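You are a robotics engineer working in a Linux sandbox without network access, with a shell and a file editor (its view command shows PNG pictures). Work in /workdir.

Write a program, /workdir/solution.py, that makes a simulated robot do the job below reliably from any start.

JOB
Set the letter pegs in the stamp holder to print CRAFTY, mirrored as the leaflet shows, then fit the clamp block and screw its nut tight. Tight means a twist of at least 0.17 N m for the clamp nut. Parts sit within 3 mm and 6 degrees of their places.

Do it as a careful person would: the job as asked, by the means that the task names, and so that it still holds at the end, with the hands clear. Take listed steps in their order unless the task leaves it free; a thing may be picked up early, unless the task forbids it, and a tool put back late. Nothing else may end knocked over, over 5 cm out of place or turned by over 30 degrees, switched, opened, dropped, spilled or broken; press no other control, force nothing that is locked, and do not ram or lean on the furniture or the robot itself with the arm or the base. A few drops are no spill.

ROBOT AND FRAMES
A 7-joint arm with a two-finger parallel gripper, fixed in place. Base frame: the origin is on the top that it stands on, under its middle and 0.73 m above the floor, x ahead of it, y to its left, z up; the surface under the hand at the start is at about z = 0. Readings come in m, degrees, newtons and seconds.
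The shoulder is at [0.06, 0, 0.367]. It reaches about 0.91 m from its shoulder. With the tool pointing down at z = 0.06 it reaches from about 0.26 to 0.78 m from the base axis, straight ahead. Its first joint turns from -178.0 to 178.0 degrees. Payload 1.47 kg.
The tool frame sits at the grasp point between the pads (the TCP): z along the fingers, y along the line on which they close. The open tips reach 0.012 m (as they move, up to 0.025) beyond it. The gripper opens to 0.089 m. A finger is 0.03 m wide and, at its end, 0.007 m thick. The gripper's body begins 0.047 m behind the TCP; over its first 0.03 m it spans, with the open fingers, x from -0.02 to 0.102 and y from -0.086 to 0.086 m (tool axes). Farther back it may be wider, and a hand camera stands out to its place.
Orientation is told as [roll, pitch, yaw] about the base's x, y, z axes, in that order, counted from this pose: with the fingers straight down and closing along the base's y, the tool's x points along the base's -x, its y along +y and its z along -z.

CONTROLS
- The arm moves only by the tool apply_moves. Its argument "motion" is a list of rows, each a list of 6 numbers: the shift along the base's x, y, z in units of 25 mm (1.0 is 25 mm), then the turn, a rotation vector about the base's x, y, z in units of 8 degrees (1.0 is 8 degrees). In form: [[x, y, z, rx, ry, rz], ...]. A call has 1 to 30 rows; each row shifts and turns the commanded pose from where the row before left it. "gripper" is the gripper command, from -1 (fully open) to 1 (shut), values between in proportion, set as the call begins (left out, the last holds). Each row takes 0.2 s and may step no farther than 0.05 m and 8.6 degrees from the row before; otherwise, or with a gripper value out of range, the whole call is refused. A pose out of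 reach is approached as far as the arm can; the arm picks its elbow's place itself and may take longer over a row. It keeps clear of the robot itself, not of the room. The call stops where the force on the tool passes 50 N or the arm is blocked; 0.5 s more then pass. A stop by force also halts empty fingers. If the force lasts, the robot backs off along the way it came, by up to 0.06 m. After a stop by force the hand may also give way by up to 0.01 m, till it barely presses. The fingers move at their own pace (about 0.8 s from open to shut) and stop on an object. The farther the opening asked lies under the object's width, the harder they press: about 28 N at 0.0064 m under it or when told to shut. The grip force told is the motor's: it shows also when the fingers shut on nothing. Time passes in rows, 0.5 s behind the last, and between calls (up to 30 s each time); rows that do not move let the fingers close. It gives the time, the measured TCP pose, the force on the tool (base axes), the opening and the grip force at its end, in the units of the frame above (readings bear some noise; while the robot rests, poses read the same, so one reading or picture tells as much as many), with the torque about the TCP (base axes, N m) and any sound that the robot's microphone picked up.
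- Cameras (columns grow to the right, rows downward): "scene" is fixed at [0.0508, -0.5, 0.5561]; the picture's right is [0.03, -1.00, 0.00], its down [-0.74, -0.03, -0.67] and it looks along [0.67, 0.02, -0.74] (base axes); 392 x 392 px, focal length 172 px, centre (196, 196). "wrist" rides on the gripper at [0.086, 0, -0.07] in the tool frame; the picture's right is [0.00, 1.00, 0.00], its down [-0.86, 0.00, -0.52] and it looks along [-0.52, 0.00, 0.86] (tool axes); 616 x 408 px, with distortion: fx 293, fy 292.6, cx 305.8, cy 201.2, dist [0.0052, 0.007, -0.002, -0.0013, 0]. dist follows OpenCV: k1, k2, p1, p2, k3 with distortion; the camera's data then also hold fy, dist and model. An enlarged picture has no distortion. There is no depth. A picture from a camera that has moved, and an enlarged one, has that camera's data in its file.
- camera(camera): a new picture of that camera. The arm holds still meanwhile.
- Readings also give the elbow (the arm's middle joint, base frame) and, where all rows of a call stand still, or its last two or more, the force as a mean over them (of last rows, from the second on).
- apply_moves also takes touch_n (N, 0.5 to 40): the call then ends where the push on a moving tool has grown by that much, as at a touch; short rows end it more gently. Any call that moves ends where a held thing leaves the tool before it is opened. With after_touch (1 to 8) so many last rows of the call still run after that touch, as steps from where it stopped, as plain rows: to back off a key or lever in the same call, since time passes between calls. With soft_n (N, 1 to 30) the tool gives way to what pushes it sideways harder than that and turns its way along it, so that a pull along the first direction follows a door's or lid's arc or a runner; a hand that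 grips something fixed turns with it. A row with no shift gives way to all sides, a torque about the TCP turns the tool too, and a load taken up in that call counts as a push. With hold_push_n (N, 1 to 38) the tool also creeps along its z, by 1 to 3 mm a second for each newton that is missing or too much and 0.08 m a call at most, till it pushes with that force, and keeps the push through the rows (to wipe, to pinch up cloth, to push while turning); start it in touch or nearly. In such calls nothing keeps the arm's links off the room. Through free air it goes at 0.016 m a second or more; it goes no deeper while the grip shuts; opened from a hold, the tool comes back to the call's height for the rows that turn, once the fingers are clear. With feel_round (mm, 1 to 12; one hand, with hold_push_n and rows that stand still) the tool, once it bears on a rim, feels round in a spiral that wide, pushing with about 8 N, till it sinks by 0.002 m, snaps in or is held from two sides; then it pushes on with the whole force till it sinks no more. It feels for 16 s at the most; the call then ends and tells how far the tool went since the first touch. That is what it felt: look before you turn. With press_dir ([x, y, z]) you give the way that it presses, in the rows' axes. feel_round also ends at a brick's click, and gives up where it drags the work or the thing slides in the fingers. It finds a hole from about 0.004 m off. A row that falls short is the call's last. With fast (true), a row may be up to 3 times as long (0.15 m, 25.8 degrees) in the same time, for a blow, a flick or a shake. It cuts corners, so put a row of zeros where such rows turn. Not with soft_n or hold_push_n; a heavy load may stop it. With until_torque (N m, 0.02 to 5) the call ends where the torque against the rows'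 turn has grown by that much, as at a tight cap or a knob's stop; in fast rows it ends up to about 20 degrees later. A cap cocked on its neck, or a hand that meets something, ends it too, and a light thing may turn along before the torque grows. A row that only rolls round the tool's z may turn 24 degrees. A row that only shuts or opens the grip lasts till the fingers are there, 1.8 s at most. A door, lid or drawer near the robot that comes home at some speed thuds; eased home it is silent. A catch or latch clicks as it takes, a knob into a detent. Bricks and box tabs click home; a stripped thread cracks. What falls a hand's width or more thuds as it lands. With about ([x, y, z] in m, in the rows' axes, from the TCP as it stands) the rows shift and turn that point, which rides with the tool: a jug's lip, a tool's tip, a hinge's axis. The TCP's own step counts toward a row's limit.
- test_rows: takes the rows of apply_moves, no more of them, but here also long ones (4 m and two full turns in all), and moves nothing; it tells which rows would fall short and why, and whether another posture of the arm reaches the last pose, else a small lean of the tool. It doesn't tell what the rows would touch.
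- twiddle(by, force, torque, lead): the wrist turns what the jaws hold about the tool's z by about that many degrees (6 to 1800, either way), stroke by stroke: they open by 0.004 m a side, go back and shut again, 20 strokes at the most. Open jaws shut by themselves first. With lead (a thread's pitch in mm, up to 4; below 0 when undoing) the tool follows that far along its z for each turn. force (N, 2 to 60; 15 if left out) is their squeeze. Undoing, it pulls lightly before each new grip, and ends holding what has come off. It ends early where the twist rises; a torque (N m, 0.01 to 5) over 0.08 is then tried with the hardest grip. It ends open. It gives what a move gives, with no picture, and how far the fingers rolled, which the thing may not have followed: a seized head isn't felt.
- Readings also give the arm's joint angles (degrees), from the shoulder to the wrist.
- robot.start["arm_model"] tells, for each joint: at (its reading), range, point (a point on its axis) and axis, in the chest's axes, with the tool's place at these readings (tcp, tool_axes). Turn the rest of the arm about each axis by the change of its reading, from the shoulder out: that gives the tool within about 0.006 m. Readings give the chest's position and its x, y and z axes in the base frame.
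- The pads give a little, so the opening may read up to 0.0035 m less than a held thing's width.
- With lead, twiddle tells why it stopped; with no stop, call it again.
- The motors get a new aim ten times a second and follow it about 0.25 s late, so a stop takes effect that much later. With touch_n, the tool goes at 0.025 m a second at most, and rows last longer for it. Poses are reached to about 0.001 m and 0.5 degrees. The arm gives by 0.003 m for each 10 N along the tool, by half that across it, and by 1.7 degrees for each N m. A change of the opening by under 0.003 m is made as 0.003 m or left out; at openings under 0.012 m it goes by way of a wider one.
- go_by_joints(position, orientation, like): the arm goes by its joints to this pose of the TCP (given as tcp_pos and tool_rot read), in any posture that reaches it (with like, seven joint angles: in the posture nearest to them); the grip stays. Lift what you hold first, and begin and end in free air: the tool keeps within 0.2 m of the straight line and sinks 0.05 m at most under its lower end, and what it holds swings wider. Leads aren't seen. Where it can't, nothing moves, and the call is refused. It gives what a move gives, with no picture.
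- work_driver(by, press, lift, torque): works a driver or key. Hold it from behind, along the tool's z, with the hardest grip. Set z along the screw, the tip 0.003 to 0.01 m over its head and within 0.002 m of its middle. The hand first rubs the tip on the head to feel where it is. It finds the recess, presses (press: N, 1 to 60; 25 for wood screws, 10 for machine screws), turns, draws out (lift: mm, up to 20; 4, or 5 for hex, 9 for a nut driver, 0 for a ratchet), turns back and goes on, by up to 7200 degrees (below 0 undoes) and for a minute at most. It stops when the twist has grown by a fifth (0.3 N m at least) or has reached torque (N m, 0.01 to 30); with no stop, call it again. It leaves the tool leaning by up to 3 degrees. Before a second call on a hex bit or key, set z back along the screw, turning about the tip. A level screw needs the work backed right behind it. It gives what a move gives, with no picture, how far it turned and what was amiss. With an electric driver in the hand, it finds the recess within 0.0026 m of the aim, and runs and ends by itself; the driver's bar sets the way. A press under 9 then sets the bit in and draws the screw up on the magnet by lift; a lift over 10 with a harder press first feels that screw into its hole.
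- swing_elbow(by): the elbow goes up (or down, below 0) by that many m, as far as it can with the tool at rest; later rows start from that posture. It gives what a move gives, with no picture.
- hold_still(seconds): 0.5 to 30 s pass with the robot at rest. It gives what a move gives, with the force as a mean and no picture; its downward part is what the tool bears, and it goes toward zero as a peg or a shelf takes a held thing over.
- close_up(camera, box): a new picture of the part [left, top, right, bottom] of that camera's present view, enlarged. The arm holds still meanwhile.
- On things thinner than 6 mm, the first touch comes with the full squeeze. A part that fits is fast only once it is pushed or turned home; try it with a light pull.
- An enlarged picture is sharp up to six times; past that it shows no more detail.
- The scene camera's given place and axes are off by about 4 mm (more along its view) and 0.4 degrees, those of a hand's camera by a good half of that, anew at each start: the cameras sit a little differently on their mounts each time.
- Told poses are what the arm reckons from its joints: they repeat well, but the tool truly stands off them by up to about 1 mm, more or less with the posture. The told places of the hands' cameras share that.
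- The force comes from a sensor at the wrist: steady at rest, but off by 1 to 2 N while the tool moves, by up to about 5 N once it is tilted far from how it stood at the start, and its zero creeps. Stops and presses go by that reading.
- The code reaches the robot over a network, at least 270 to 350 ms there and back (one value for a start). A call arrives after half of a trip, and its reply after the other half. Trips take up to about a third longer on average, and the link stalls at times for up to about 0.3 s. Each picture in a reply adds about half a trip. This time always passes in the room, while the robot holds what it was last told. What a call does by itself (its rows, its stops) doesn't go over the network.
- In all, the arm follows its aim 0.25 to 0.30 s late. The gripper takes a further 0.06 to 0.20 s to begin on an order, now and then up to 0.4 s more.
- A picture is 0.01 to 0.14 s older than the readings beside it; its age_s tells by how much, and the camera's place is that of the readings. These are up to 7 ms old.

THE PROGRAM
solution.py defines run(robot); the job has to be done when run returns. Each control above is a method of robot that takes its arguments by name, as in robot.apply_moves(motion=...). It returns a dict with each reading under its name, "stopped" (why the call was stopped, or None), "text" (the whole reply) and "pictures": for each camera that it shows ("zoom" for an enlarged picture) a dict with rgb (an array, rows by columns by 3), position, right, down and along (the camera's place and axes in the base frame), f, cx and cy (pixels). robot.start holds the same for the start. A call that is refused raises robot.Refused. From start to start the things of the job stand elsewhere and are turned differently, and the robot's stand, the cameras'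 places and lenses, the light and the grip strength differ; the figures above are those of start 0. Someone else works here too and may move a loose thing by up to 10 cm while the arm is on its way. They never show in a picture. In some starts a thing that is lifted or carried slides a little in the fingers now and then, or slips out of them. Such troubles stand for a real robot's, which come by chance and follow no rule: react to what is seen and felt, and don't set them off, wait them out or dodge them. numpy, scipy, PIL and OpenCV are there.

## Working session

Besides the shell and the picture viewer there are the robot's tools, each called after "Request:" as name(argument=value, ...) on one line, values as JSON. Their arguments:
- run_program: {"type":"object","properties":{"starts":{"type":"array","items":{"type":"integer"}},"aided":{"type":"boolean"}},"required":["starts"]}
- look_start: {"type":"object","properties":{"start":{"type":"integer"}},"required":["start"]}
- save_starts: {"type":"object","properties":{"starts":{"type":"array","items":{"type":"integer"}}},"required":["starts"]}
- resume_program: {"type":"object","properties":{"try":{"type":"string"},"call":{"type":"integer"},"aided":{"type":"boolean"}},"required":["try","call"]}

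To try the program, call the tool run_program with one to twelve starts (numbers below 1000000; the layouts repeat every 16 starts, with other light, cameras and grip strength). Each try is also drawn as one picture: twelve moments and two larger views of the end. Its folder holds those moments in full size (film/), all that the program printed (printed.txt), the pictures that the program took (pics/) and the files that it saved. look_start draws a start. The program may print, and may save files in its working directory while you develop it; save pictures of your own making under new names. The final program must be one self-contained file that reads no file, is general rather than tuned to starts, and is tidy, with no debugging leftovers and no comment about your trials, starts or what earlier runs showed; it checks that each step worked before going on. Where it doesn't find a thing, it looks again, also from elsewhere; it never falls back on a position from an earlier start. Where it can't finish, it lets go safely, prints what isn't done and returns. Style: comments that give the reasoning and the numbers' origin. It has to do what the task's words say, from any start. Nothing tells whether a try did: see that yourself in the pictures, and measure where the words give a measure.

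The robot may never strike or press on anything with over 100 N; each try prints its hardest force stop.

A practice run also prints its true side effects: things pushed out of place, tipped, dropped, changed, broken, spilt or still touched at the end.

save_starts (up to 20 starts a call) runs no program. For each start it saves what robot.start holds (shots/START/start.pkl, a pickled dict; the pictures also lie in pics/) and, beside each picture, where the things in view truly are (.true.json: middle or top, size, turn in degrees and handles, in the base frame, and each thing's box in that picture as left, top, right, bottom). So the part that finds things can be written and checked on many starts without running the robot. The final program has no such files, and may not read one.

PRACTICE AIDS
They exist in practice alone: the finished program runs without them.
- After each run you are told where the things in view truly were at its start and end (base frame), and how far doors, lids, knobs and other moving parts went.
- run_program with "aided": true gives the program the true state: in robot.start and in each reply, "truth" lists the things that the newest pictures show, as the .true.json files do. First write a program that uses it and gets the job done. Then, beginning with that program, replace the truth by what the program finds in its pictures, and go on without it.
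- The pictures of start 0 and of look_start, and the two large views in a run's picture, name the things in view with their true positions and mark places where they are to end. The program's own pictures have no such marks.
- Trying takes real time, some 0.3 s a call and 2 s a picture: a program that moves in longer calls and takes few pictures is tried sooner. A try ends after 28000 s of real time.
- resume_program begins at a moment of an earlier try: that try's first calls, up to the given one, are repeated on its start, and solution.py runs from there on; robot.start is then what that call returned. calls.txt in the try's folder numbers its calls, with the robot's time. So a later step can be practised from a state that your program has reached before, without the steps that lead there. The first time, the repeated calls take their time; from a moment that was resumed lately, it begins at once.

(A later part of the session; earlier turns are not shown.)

View /workdir/pics/scenes0.png

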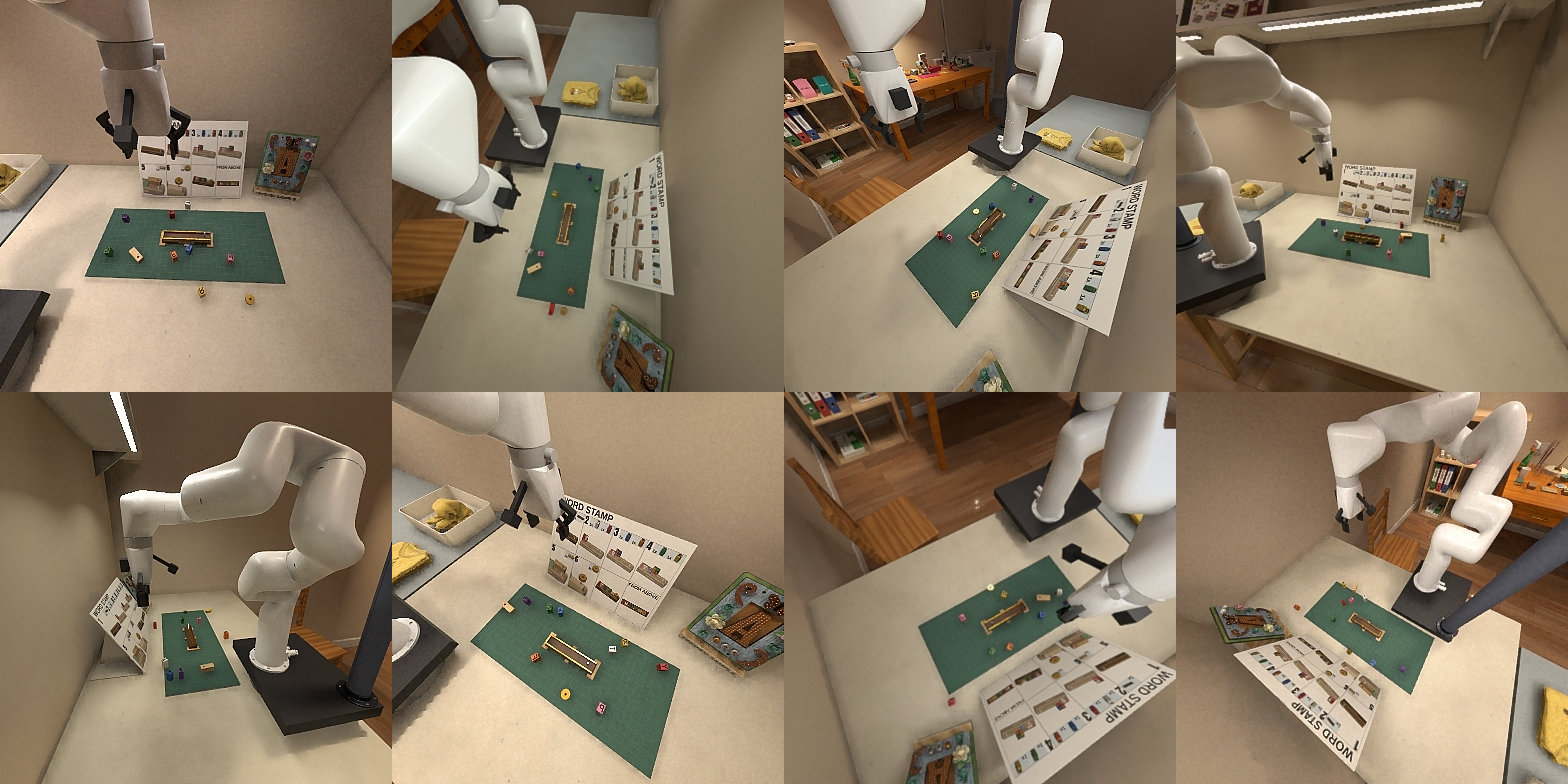

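View /workdir/pics/scenes1.png

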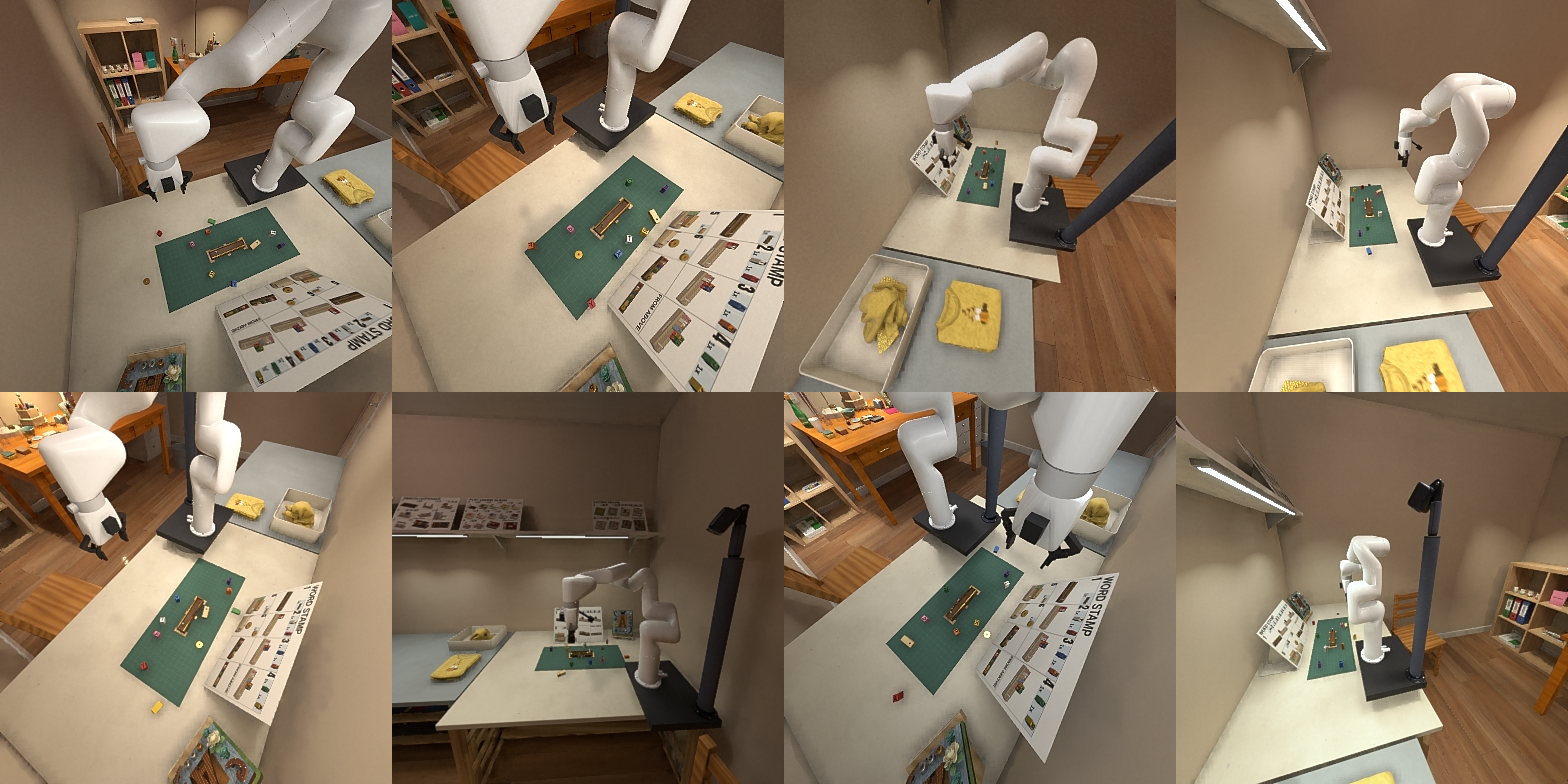

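View /workdir/pics/wrists0.png

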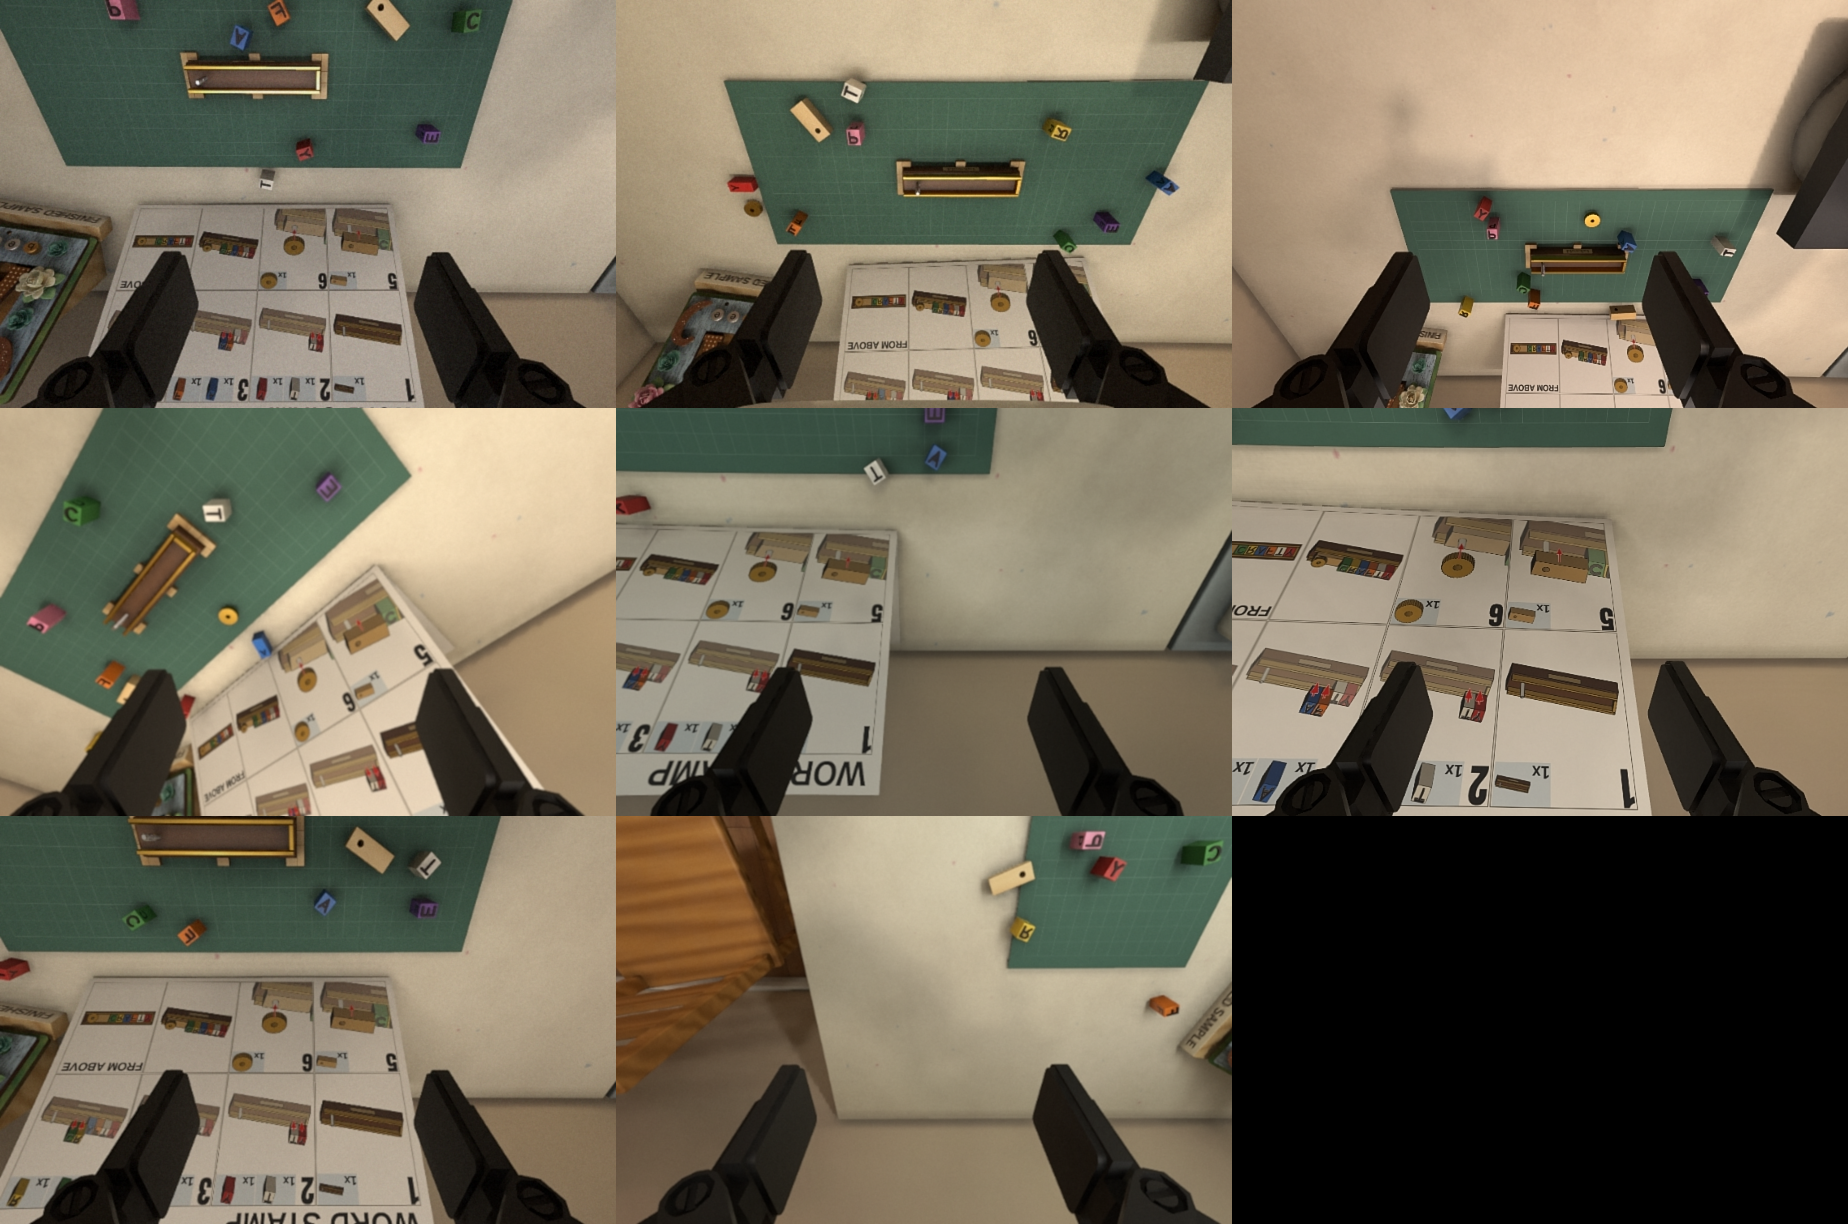

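View /workdir/pics/wrists1.png

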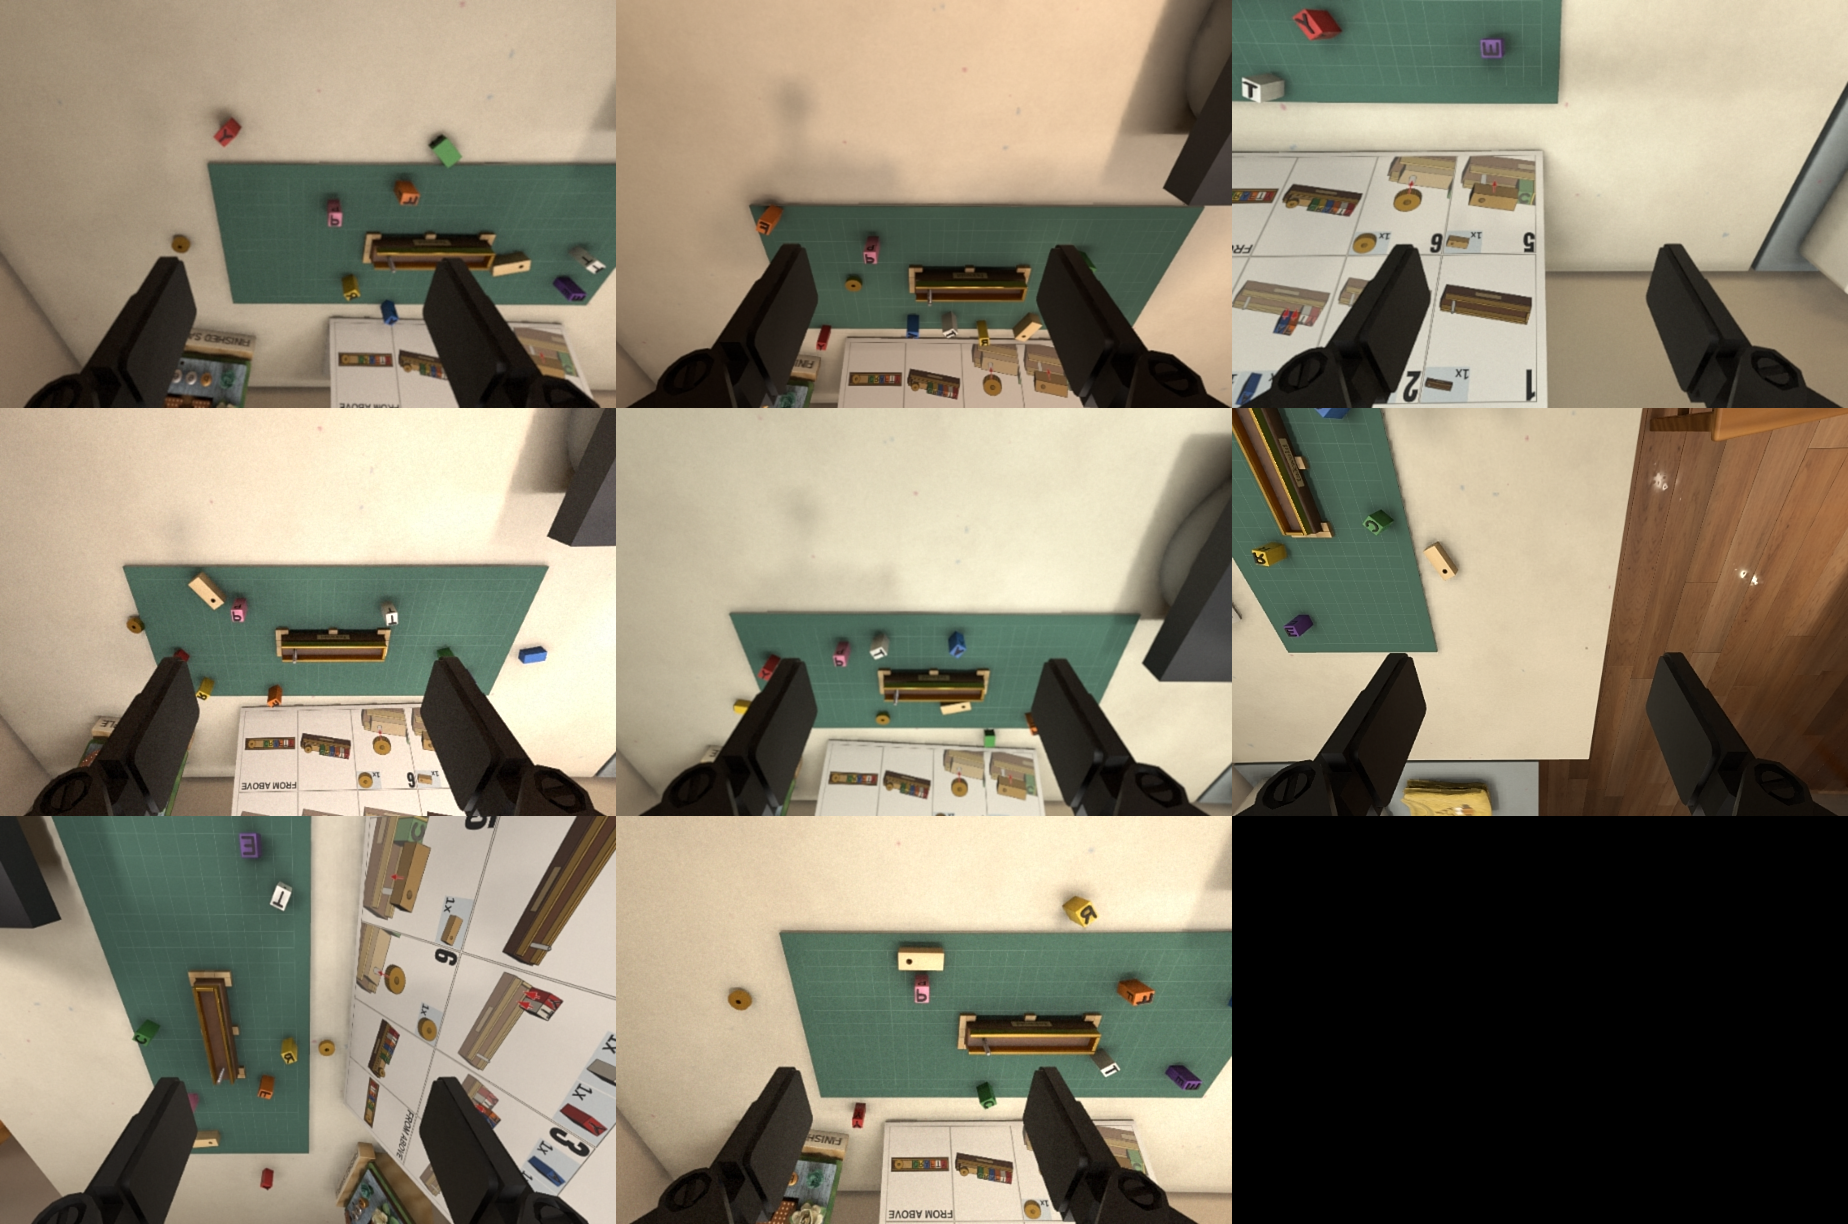

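Request:
save_starts(starts=[16,17,18,19,23,28,32,33])

```text
shots/16: start.pkl, pics/000_scene.true.json, pics/000_wrist.true.json
shots/17: start.pkl, pics/000_scene.true.json, pics/000_wrist.true.json
shots/18: start.pkl, pics/000_scene.true.json, pics/000_wrist.true.json
shots/19: start.pkl, pics/000_scene.true.json, pics/000_wrist.true.json
shots/23: start.pkl, pics/000_scene.true.json, pics/000_wrist.true.json
shots/28: start.pkl, pics/000_scene.true.json, pics/000_wrist.true.json
shots/32: start.pkl, pics/000_scene.true.json, pics/000_wrist.true.json
shots/33: start.pkl, pics/000_scene.true.json, pics/000_wrist.true.json
```

```bash
mkdir -p /workdir/dev; cd /workdir; cat > dev/base.py <<'EOF'
import numpy as np, cv2
from scipy.spatial.transform import Rotation as Rot
from PIL import Image
R0=np.diag([-1.,1.,-1.])
def rot_of(rpy): return Rot.from_euler('xyz',rpy,degrees=True).as_matrix()@R0
class Arm:
    def __init__(s,robot):
        s.r=robot; s.last=robot.start; s.p=np.array(robot.start['tcp_pos']); s.R=rot_of(robot.start['tool_rot'])
    def rows(s,p,R,step=0.045,ang=8.0):
        d=np.array(p)-s.p; w=Rot.from_matrix(R@s.R.T).as_rotvec(degrees=True)
        n=int(max(1,np.ceil(np.linalg.norm(d)/step),np.ceil(np.linalg.norm(w)/ang)))
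        return [list(d/n/0.025)+list(w/n/8)]*n
    def go(s,p,rpy=None,step=0.045,ang=8.0,**k):
        R=s.R if rpy is None else rot_of(rpy)
        rows=s.rows(p,R,step,ang)
        for i in range(0,len(rows),30):
            s.last=s.r.apply_moves(motion=rows[i:i+30],**k)
        s.p=np.array(p,float); s.R=R
        l=s.last
        print('go',np.round(p,4),rpy,'->',l['tcp_pos'],l['tool_rot'],l['force'],l['gripper_width'],l['stopped'],list(l.get('pictures',{})),l['t'])
        return l
EOF
cat dev/base.py > solution.py; cat >> solution.py <<'EOF'
def run(robot):
    a=Arm(robot)
    r=a.go([0.45,-0.455,0.33],[0,-10,0]); print(r['text']); print(r.keys())
    r=robot.camera(camera='wrist'); print(r['text'])
    for box in ([100,60,310,200],[300,60,510,200],[100,180,310,320],[300,180,510,320]):
        r=robot.close_up(camera='wrist',box=box); p=r['pictures']['zoom']; print(r['text'],{k:(v if k!='rgb' else v.shape) for k,v in p.items()})
    a.go([0.36,-0.455,0.13],[0,0,0])
    r=robot.camera(camera='wrist')
    r=robot.close_up(camera='wrist',box=[150,20,460,220])
    a.go([0.36,-0.455,0.13],[0,0,90])
    r=robot.camera(camera='wrist')
EOF
```

```text
(no output)
```

Request:
run_program(starts=[0], aided=true)

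```text
start 0: the program ran to its end; ended at 11 s after 11 calls; force stops 0; side effects: none; picture: runs/004_start0/film.png
truly, at the start (base frame, m): red letter peg middle [0.423, -0.393, 0.024], turned 19.0 degrees; white letter peg middle [0.474, -0.45, 0.018], turned 168.0 degrees; orange letter peg middle [0.262, -0.421, 0.024], turned 118.0 degrees; blue letter peg middle [0.286, -0.466, 0.024], turned -115.0 degrees; yellow letter peg middle [0.167, -0.508, 0.018], turned 116.0 degrees; green letter peg middle [0.27, -0.211, 0.024], turned -82.0 degrees; clamp block middle [0.266, -0.299, 0.016], turned -130.0 degrees; clamp nut middle [0.155, -0.642, 0.006], turned -39.0 degrees; stamp holder middle [0.33, -0.455, 0.033], turned -90.0 degrees; stamp project board middle [0.33, -0.455, 0.007], turned -90.0 degrees; purple letter peg middle [0.4, -0.225, 0.024], turned 0.0 degrees; stamp leaflet middle [0.624, -0.459, 0.133], turned -90.0 degrees; pink letter peg middle [0.26, -0.595, 0.024], turned -90.0 degrees
truly, at the end (base frame, m): red letter peg middle [0.423, -0.393, 0.024], turned 19.0 degrees; white letter peg middle [0.474, -0.45, 0.018], turned 168.0 degrees; orange letter peg middle [0.262, -0.421, 0.024], turned 118.0 degrees; blue letter peg middle [0.286, -0.466, 0.024], turned -115.0 degrees; yellow letter peg middle [0.167, -0.508, 0.018], turned 116.0 degrees; green letter peg middle [0.27, -0.211, 0.024], turned -82.0 degrees; clamp block middle [0.266, -0.299, 0.016], turned -130.0 degrees; clamp nut middle [0.155, -0.642, 0.006], turned -39.0 degrees; stamp holder middle [0.33, -0.455, 0.033], turned -90.0 degrees; stamp project board middle [0.33, -0.455, 0.007], turned -90.0 degrees; pink letter peg middle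 [0.26, -0.595, 0.024], turned -90.0 degrees; purple letter peg middle [0.4, -0.225, 0.024], turned 0.0 degrees; stamp leaflet middle [0.624, -0.459, 0.133], turned -90.0 degrees; sample on an easel middle [0.61, -0.827, 0.119], turned -102.0 degrees
go [ 0.45  -0.455  0.33 ] [0, -10, 0] -> [0.4501, -0.4553, 0.3296] [0.2, -9.9, -0.1] [-0.1, 0.2, -0.1] 0.0888 None [] 1.3
t: 1.3
tcp_pos: [0.4501, -0.4553, 0.3296]
tool_rot: [0.2, -9.9, -0.1]
force: [-0.1, 0.2, -0.1]
ft_torque: [-0.04, -0.02, -0.01]
gripper_width: 0.0888
finger_force: 0.0
joint angles: [-52.2, 20.5, 0.0, 91.7, 9.0, 62.2, 124.1]
elbow: [0.1528, -0.1199, 0.6232]
joints allow a turn about the tool's z of: [50.0, -330.0]
chest position: [-0.0, 0.0, 0.367]
chest axes: [[1.0, 0.0, 0.0], [0.0, 1.0, 0.0], [0.0, 0.0, 1.0]]
dict_keys(['stopped', 'text', 't', 'tcp_pos', 'tool_rot', 'force', 'ft_torque', 'gripper_width', 'finger_force', 'joint angles', 'elbow', "joints allow a turn about the tool's z of", 'chest position', 'chest axes', 'truth', 'pictures'])
taken
2.94 times; it has an f, cx and cy of its own {'position': array([ 0.3528, -0.4549,  0.3846]), 'right': array([-6.0e-04,  1.0e+00,  1.9e-03]), 'down': array([ 0.7521, -0.0008,  0.6592]), 'along': array([ 0.6592,  0.0019, -0.752 ]), 'f': 860.2, 'cx': 601.6, 'cy': 413.2, 'age_s': 0.039, 'rgb': (411, 616, 3)}
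2.94 times; it has an f, cx and cy of its own {'position': array([ 0.3528, -0.4549,  0.3846]), 'right': array([-6.0e-04,  1.0e+00,  1.9e-03]), 'down': array([ 7.521e-01, -7.000e-04,  6.591e-01]), 'along': array([ 0.6591,  0.0019, -0.7521]), 'f': 860.2, 'cx': 17.1, 'cy': 413.2, 'age_s': 0.044, 'rgb': (411, 616, 3)}
2.93 times; it has an f, cx and cy of its own {'position': array([ 0.3528, -0.4549,  0.3846]), 'right': array([-6.0e-04,  1.0e+00,  1.9e-03]), 'down': array([ 0.7521, -0.0008,  0.6591]), 'along': array([ 0.6591,  0.0019, -0.7521]), 'f': 857.3, 'cx': 600.7, 'cy': 62.1, 'age_s': 0.02, 'rgb': (411, 616, 3)}
2.93 times; it has an f, cx and cy of its own {'position': array([ 0.3527, -0.4549,  0.3846]), 'right': array([-6.0e-04,  1.0e+00,  1.9e-03]), 'down': array([ 0.7521, -0.0008,  0.6591]), 'along': array([ 0.6591,  0.0018, -0.7521]), 'f': 857.3, 'cx': 17.9, 'cy': 61.8, 'age_s': 0.045, 'rgb': (411, 616, 3)}
go [ 0.36  -0.455  0.13 ] [0, 0, 0] -> [0.3601, -0.4553, 0.1307] [0.0, 0.1, 0.1] [0.3, 0.1, 0.6] 0.0888 None [] 6.0
go [ 0.36  -0.455  0.13 ] [0, 0, 90] -> [0.3595, -0.4552, 0.1298] [0.0, 0.1, 89.9] [-0.1, 0.0, -0.3] 0.0888 None [] 10.3
```

```bash
cd /workdir; ls runs/004_start0 runs/004_start0/*/; cat runs/004_start0/calls.txt; python3 -c "
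import json
for a,b in ((0,16),(0,32),(1,17),(1,33),(2,18),(3,19),(7,23),(12,28)):
    A,B={}, {}
    for s,T in ((a,A),(b,B)):
        for c in ('scene','wrist'):
            for x in json.load(open(f'shots/{s}/pics/000_{c}.true.json'))['things']: T[x['name']]=(x['centre'],x['yaw'],x['tilt'])
    print(a,b,[ (n,A[n],B[n]) for n in A if n in B and A[n]!=B[n]], [(n,B[n]) for n in B if n not in A])
"
python3 -c "
from PIL import Image
import glob
f=sorted(glob.glob('runs/004_start0/pics/*zoom*.png'));print(f)
W=Image.new('RGB',(616*2,411*2))
for i in range(4): W.paste(Image.open(f[i]),((i%2)*616,(i//2)*411))
W.rotate(180).save('pics/leaf.png')"
```

```text
runs/004_start0:
calls.txt
film
film.png
pics
printed.txt
solution.py

runs/004_start0/film/:
00_0s.png
01_0s.png
02_0s.png
03_6s.png
04_6s.png
05_6s.png
06_6s.png
07_6s.png
08_6s.png
09_11s.png
10_11s.png
11_11s.png

runs/004_start0/pics/:
000_scene.json
000_scene.png
000_wrist.json
000_wrist.png
002_wrist.json
002_wrist.png
003_zoom.json
003_zoom.png
004_zoom.json
004_zoom.png
005_zoom.json
005_zoom.png
006_zoom.json
006_zoom.png
009_wrist.json
009_wrist.png
010_zoom.json
010_zoom.png
012_wrist.json
012_wrist.png
1 1.3 s apply_moves
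2 1.7 s camera
3 2.2 s close_up
4 2.8 s close_up
5 3.4 s close_up
6 3.9 s close_up
7 6.0 s apply_moves
8 6.3 s camera
9 6.9 s close_up
10 10.3 s apply_moves
11 10.7 s camera
0 16 [] []
0 32 [] []
1 17 [('red letter peg', ([0.293, -0.673, 0.01], -180.0, 90), ([0.292, -0.673, 0.01], -180.0, 90)), ('clamp nut', ([0.337, -0.672, 0.006], 24.0, 0), ([0.337, -0.673, 0.006], 24.0, 0)), ('stamp leaflet', ([0.544, -0.327, 0.133], -87.0, 0), ([0.544, -0.328, 0.133], -87.0, 0))] []
1 33 [] []
2 18 [] []
3 19 [] []
7 23 [] [('white letter peg', ([0.292, 0.211, 0.024], -111.0, 0)), ('stamp holder', ([0.205, 0.33, 0.033], 0.0, 0)), ('stamp project board', ([0.205, 0.33, 0.007], 0.0, 0))]
12 28 [] [('purple letter peg', ([0.3, -0.175, 0.024], 0.0, 0)), ('stamp leaflet', ([0.509, -0.406, 0.133], -94.0, 0))]
['runs/004_start0/pics/003_zoom.png', 'runs/004_start0/pics/004_zoom.png', 'runs/004_start0/pics/005_zoom.png', 'runs/004_start0/pics/006_zoom.png', 'runs/004_start0/pics/010_zoom.png']
```

View /workdir/pics/leaf.png

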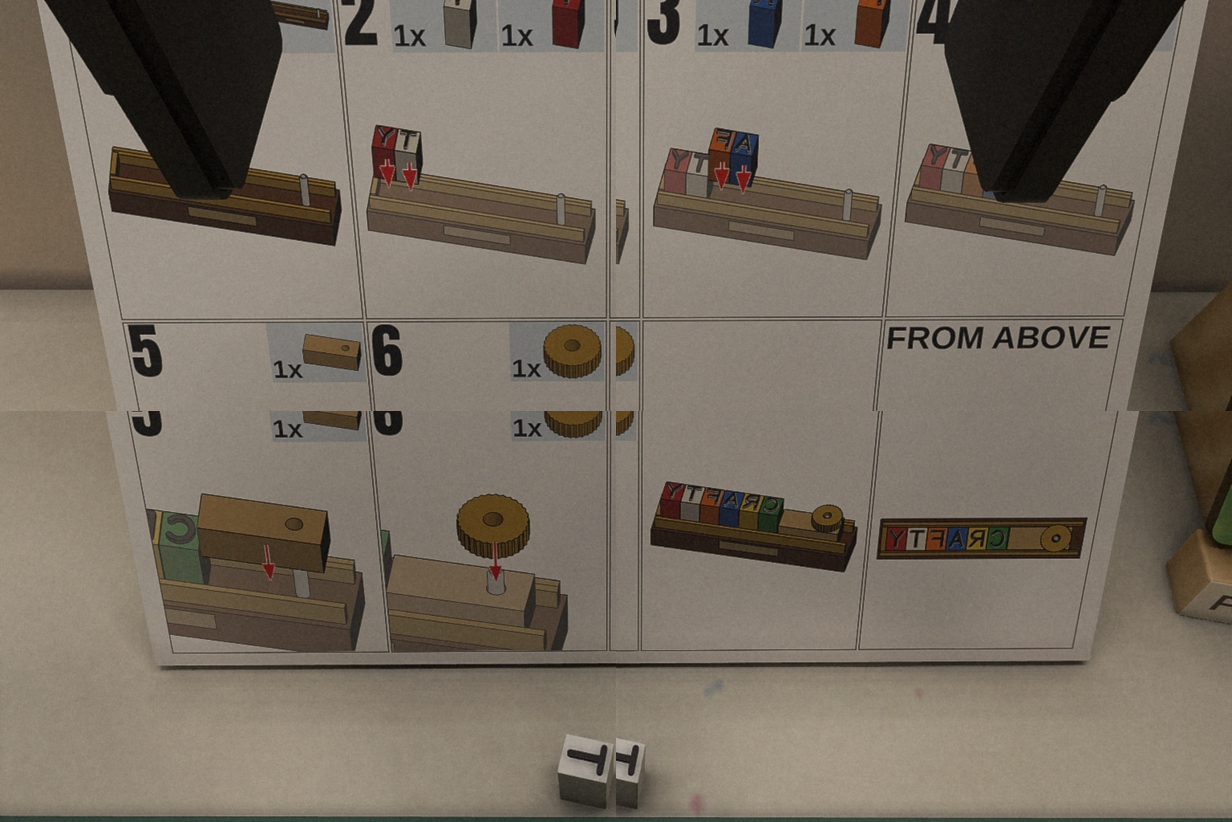

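View /workdir/runs/004_start0/film.png

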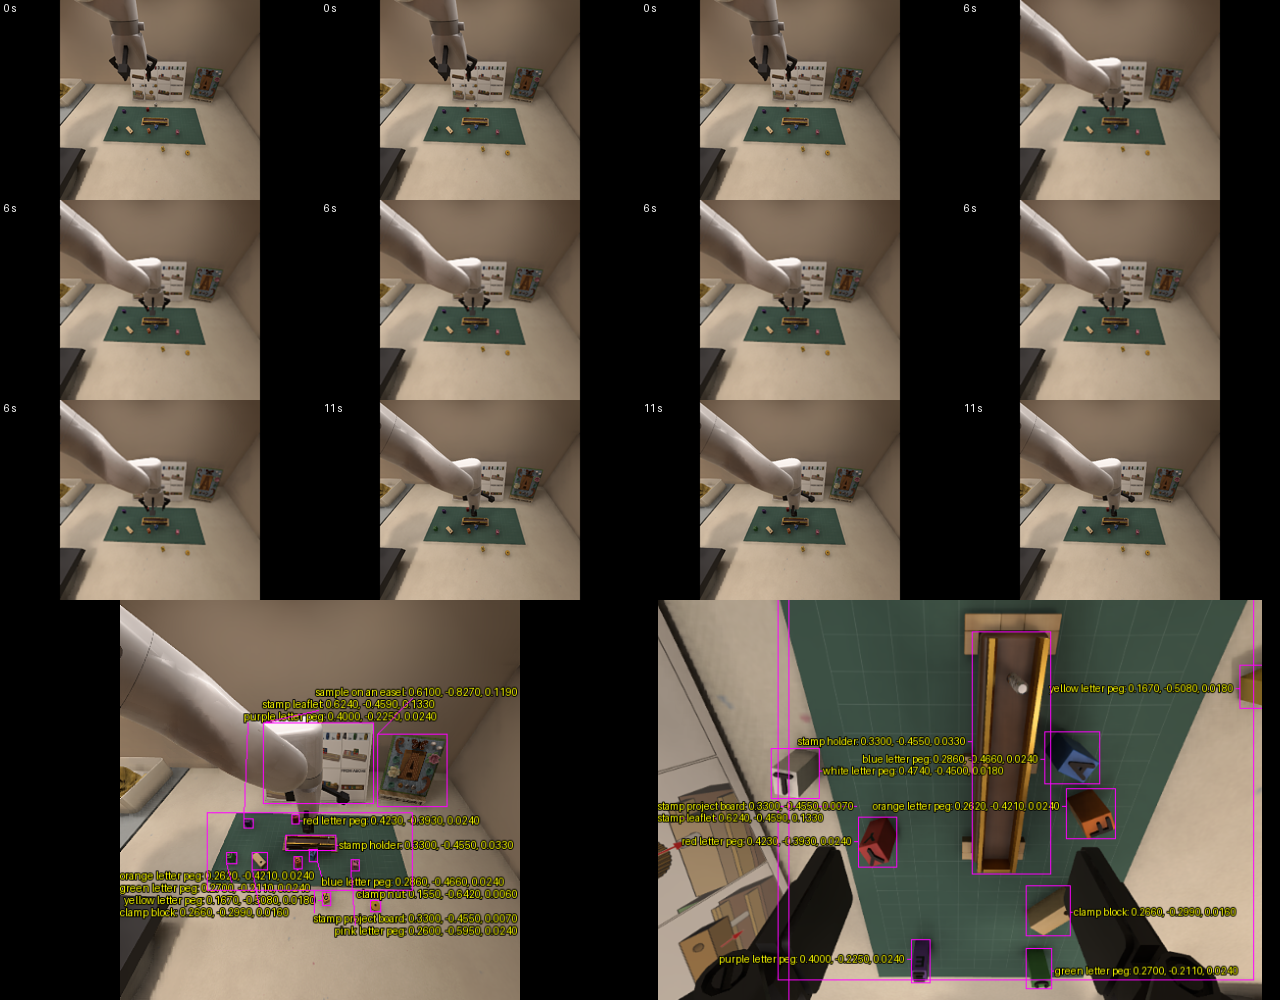

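View /workdir/runs/004_start0/pics/010_zoom.png

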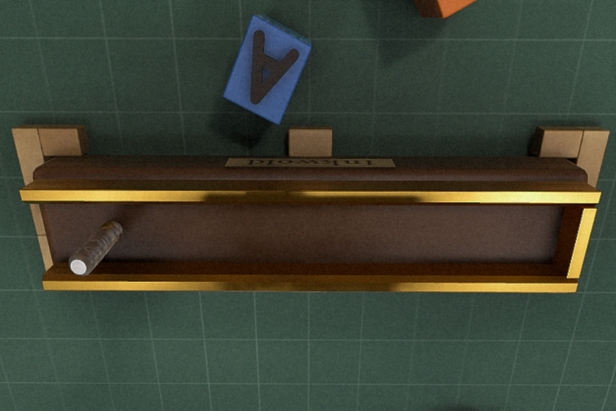

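View /workdir/runs/004_start0/pics/012_wrist.png

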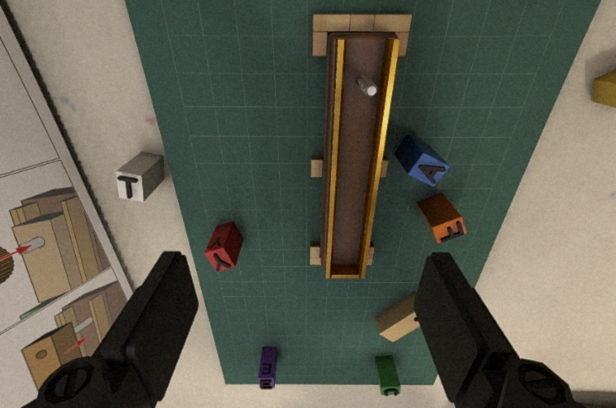

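```bash
cd /workdir; cat >> dev/base.py <<'EOF'
CAM=np.array([0.086,0,-0.07]); CAX=np.array([[0,1,0],[-0.855,0,-0.5185],[-0.5185,0,0.855]])
def proj(pic,P):
    d=np.asarray(P,float)-pic['position']
    return np.array([pic['cx']+pic['f']*(d@pic['right'])/(d@pic['along']),pic['cy']+pic['f']*(d@pic['down'])/(d@pic['along'])])
def zoom_at(robot,a,P,half):
    l=a.last; R=rot_of(l['tool_rot']); c=np.array(l['tcp_pos'])+R@CAM
    d=CAX@R.T@(np.array(P)-c); u=305.8+293*d[0]/d[2]; v=201.2+293*d[1]/d[2]
    h=max(half*293/d[2],34); w=h*616/408
    u=np.clip(u,w,616-w); v=np.clip(v,h,408-h)
    return robot.close_up(camera='wrist',box=[int(u-w),int(v-h),int(u+w),int(v+h)])
def view(a,P,yaw,pitch,dist,off=15):
    # put P at `off` degrees above the optical axis
    R=rot_of([0,pitch,yaw]); t=np.radians(off)
    ray=R@(CAX[2]*np.cos(t)-CAX[1]*np.sin(t))
    a.go(np.array(P)-dist*ray-R@CAM,[0,pitch,yaw])
EOF
cat dev/base.py > solution.py; cat >> solution.py <<'EOF'
def run(robot):
    a=Arm(robot)
    stud=[0.33,-0.515,0.04]; end=[0.33,-0.385,0.035]
    for yaw,pitch in ((0,0),(0,-35),(-90,0),(-90,-35),(-170,0),(90,0),(90,-35))[:5]:
        for P in (stud,end):
            view(a,P,yaw,pitch,0.17); zoom_at(robot,a,P,0.025)
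    a.go([0.33,-0.4,0.2],[0,0,-85]);a.go([0.33,-0.4,0.2],[0,0,0])
    for P in ([0.266,-0.299,0.016],[0.155,-0.642,0.006],[0.262,-0.421,0.03]):
        for pitch in (10,-35):
            view(a,P,0,pitch,0.18); zoom_at(robot,a,P,0.028)
    a.go([0.25,-0.5,0.15],[0,0,0])
    for g in (-1,0,0.5,1):
        r=robot.apply_moves(motion=[[0]*6],gripper=g); print(g,r['gripper_width'],r['t']); robot.close_up(camera='wrist',box=[106,143,506,408])
    print(robot.test_rows(motion=[[20,0,0,0,0,0],[0,0,0,0,0,30]]))
EOF
```

```text
(no output)
```

Request:
run_program(starts=[0])

```text
start 0: the program ran to its end; ended at 58 s after 44 calls; force stops 0; side effects: none; picture: runs/005_start0/film.png
truly, at the start (base frame, m): red letter peg middle [0.423, -0.393, 0.024], turned 19.0 degrees; white letter peg middle [0.474, -0.45, 0.018], turned 168.0 degrees; orange letter peg middle [0.262, -0.421, 0.024], turned 118.0 degrees; blue letter peg middle [0.286, -0.466, 0.024], turned -115.0 degrees; yellow letter peg middle [0.167, -0.508, 0.018], turned 116.0 degrees; green letter peg middle [0.27, -0.211, 0.024], turned -82.0 degrees; clamp block middle [0.266, -0.299, 0.016], turned -130.0 degrees; clamp nut middle [0.155, -0.642, 0.006], turned -39.0 degrees; stamp holder middle [0.33, -0.455, 0.033], turned -90.0 degrees; stamp project board middle [0.33, -0.455, 0.007], turned -90.0 degrees; purple letter peg middle [0.4, -0.225, 0.024], turned 0.0 degrees; stamp leaflet middle [0.624, -0.459, 0.133], turned -90.0 degrees; pink letter peg middle [0.26, -0.595, 0.024], turned -90.0 degrees
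truly, at the end (base frame, m): red letter peg middle [0.423, -0.393, 0.024], turned 19.0 degrees; white letter peg middle [0.474, -0.45, 0.018], turned 168.0 degrees; orange letter peg middle [0.262, -0.421, 0.024], turned 118.0 degrees; blue letter peg middle [0.286, -0.466, 0.024], turned -115.0 degrees; yellow letter peg middle [0.167, -0.508, 0.018], turned 116.0 degrees; green letter peg middle [0.27, -0.211, 0.024], turned -82.0 degrees; clamp block middle [0.266, -0.299, 0.016], turned -130.0 degrees; clamp nut middle [0.155, -0.642, 0.006], turned -39.0 degrees; stamp holder middle [0.33, -0.455, 0.033], turned -90.0 degrees; stamp project board middle [0.33, -0.455, 0.007], turned -90.0 degrees; pink letter peg middle [0.26, -0.595, 0.024], turned -90.0 degrees; purple letter peg middle [0.4, -0.225, 0.024], turned 0.0 degrees; stamp leaflet middle [0.624, -0.459, 0.133], turned -90.0 degrees
1384] [0, -35, 0] -> [0.3081, -0.5158, 0.1382] [0.1, -35.0, -0.1] [0.1, 0.7, 0.2] 0.0888 None [] 6.6
go [ 0.3081 -0.385   0.1334] [0, -35, 0] -> [0.309, -0.3866, 0.1329] [0.1, -35.0, -0.1] [-0.1, 0.1, -0.3] 0.0888 None [] 9.3
go [ 0.33   -0.5535  0.1332] [0, 0, -90] -> [0.3267, -0.554, 0.133] [0.1, -0.1, -90.0] [-0.1, -0.1, -0.2] 0.0888 None [] 13.9
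go [ 0.33   -0.4235  0.1282] [0, 0, -90] -> [0.3293, -0.4242, 0.1284] [0.0, -0.1, -90.0] [-0.5, -0.2, -0.2] 0.0888 None [] 16.7
go [ 0.33   -0.4931  0.1384] [0, -35, -90] -> [0.3297, -0.4932, 0.1379] [0.1, -35.0, -90.0] [-0.6, 0.4, -0.9] 0.0888 None [] 19.9
go [ 0.33   -0.3631  0.1334] [0, -35, -90] -> [0.3297, -0.3624, 0.1329] [0.2, -35.2, -90.1] [-0.4, 0.3, -0.9] 0.0888 None [] 21.9
go [ 0.2921 -0.5217  0.1332] [0, 0, -170] -> [0.3267, -0.3758, 0.1328] [2.4, -32.7, -97.4] [-0.4, 0.0, -0.7] 0.0888 None [] 23.7
go [ 0.2921 -0.3917  0.1282] [0, 0, -170] -> [0.3272, -0.371, 0.1327] [2.4, -32.7, -97.4] [-0.6, 0.2, -0.7] 0.0888 None [] 25.3
go [ 0.33 -0.4   0.2 ] [0, 0, -85] -> [0.3644, -0.3789, 0.2047] [2.6, -32.7, -12.2] [-0.3, 0.4, -0.7] 0.0888 None [] 28.9
go [ 0.33 -0.4   0.2 ] [0, 0, 0] -> [0.3649, -0.3797, 0.2047] [2.5, -32.5, 72.9] [-0.2, 0.0, 0.1] 0.0888 None [] 31.9
go [ 0.319  -0.299   0.1111] [0, 10, 0] -> [0.3534, -0.2783, 0.1156] [13.3, -29.3, 67.2] [0.0, -0.3, 0.6] 0.0888 None [] 33.6
go [ 0.2363 -0.299   0.1207] [0, -35, 0] -> [0.2712, -0.2782, 0.126] [-40.2, -35.7, 97.8] [0.2, 0.1, 0.3] 0.0888 None [] 36.2
go [ 0.208  -0.642   0.1011] [0, 10, 0] -> [0.2468, -0.5633, 0.1084] [5.0, -32.0, 71.5] [0.2, 0.1, 0.3] 0.0888 None [] 39.4
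go [ 0.1253 -0.642   0.1107] [0, -35, 0] -> [0.1634, -0.5635, 0.118] [-49.5, -34.4, 103.1] [0.1, 0.4, -0.1] 0.0888 None [] 42.1
go [ 0.315  -0.421   0.1251] [0, 10, 0] -> [0.3531, -0.3421, 0.1337] [5.4, -31.8, 71.1] [0.1, -0.1, 0.4] 0.0888 None [] 44.9
go [ 0.2323 -0.421   0.1347] [0, -35, 0] -> [0.2711, -0.342, 0.1426] [-49.4, -34.1, 102.7] [0.2, 0.2, -0.1] 0.0888 None [] 47.5
go [ 0.25 -0.5   0.15] [0, 0, 0] -> [0.2893, -0.421, 0.1581] [-6.1, -34.4, 77.4] [-0.3, 0.0, 0.5] 0.0888 None [] 49.9
-1 0.0888 50.9
0 0.0444 53.1
0.5 0.0223 55.1
1 0.0 57.1
{'stopped': None, 'text': 'would fall short: row 1, 2 (row 1: the arm is stretched; short by 0.207 m and 0.0 degrees; another posture of the arm reaches the last pose)', 'would fall short': 'row 1, 2 (row 1: the arm is stretched; short by 0.207 m and 0.0 degrees; another posture of the arm reaches the last pose)', 'pictures': {}}
```

```bash
cd /workdir; cat > dev/mont.py <<'EOF'
import sys
from PIL import Image, ImageDraw
out=sys.argv[1]; cols=int(sys.argv[2]); sc=float(sys.argv[3]); fs=sys.argv[4:]
w,h=int(616*sc),int(411*sc)
W=Image.new('RGB',(w*cols,h*((len(fs)+cols-1)//cols)))
for i,f in enumerate(fs):
    im=Image.open(f).convert('RGB'); k=min(w/im.width,h/im.height); im=im.resize((int(im.width*k),int(im.height*k)),Image.LANCZOS)
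    ImageDraw.Draw(im).text((3,3),f.split('/')[-1][:-4],fill=(255,255,0))
    W.paste(im,((i%cols)*w,(i//cols)*h))
W.save(out)
EOF
ls runs/005_start0/pics/*zoom.png | tr '\n' ' '; python3 dev/mont.py pics/m.png 2 1 $(ls runs/005_start0/pics/*zoom.png | head -8);  python3 dev/mont.py pics/m2.png 2 1 $(ls runs/005_start0/pics/*zoom.png | tail -4)
```

```text
runs/005_start0/pics/002_zoom.png runs/005_start0/pics/004_zoom.png runs/005_start0/pics/007_zoom.png runs/005_start0/pics/009_zoom.png runs/005_start0/pics/012_zoom.png runs/005_start0/pics/014_zoom.png runs/005_start0/pics/017_zoom.png runs/005_start0/pics/019_zoom.png runs/005_start0/pics/021_zoom.png runs/005_start0/pics/024_zoom.png runs/005_start0/pics/029_zoom.png runs/005_start0/pics/031_zoom.png runs/005_start0/pics/034_zoom.png runs/005_start0/pics/036_zoom.png runs/005_start0/pics/039_zoom.png runs/005_start0/pics/041_zoom.png runs/005_start0/pics/045_zoom.png runs/005_start0/pics/047_zoom.png runs/005_start0/pics/049_zoom.png runs/005_start0/pics/052_zoom.png 
```

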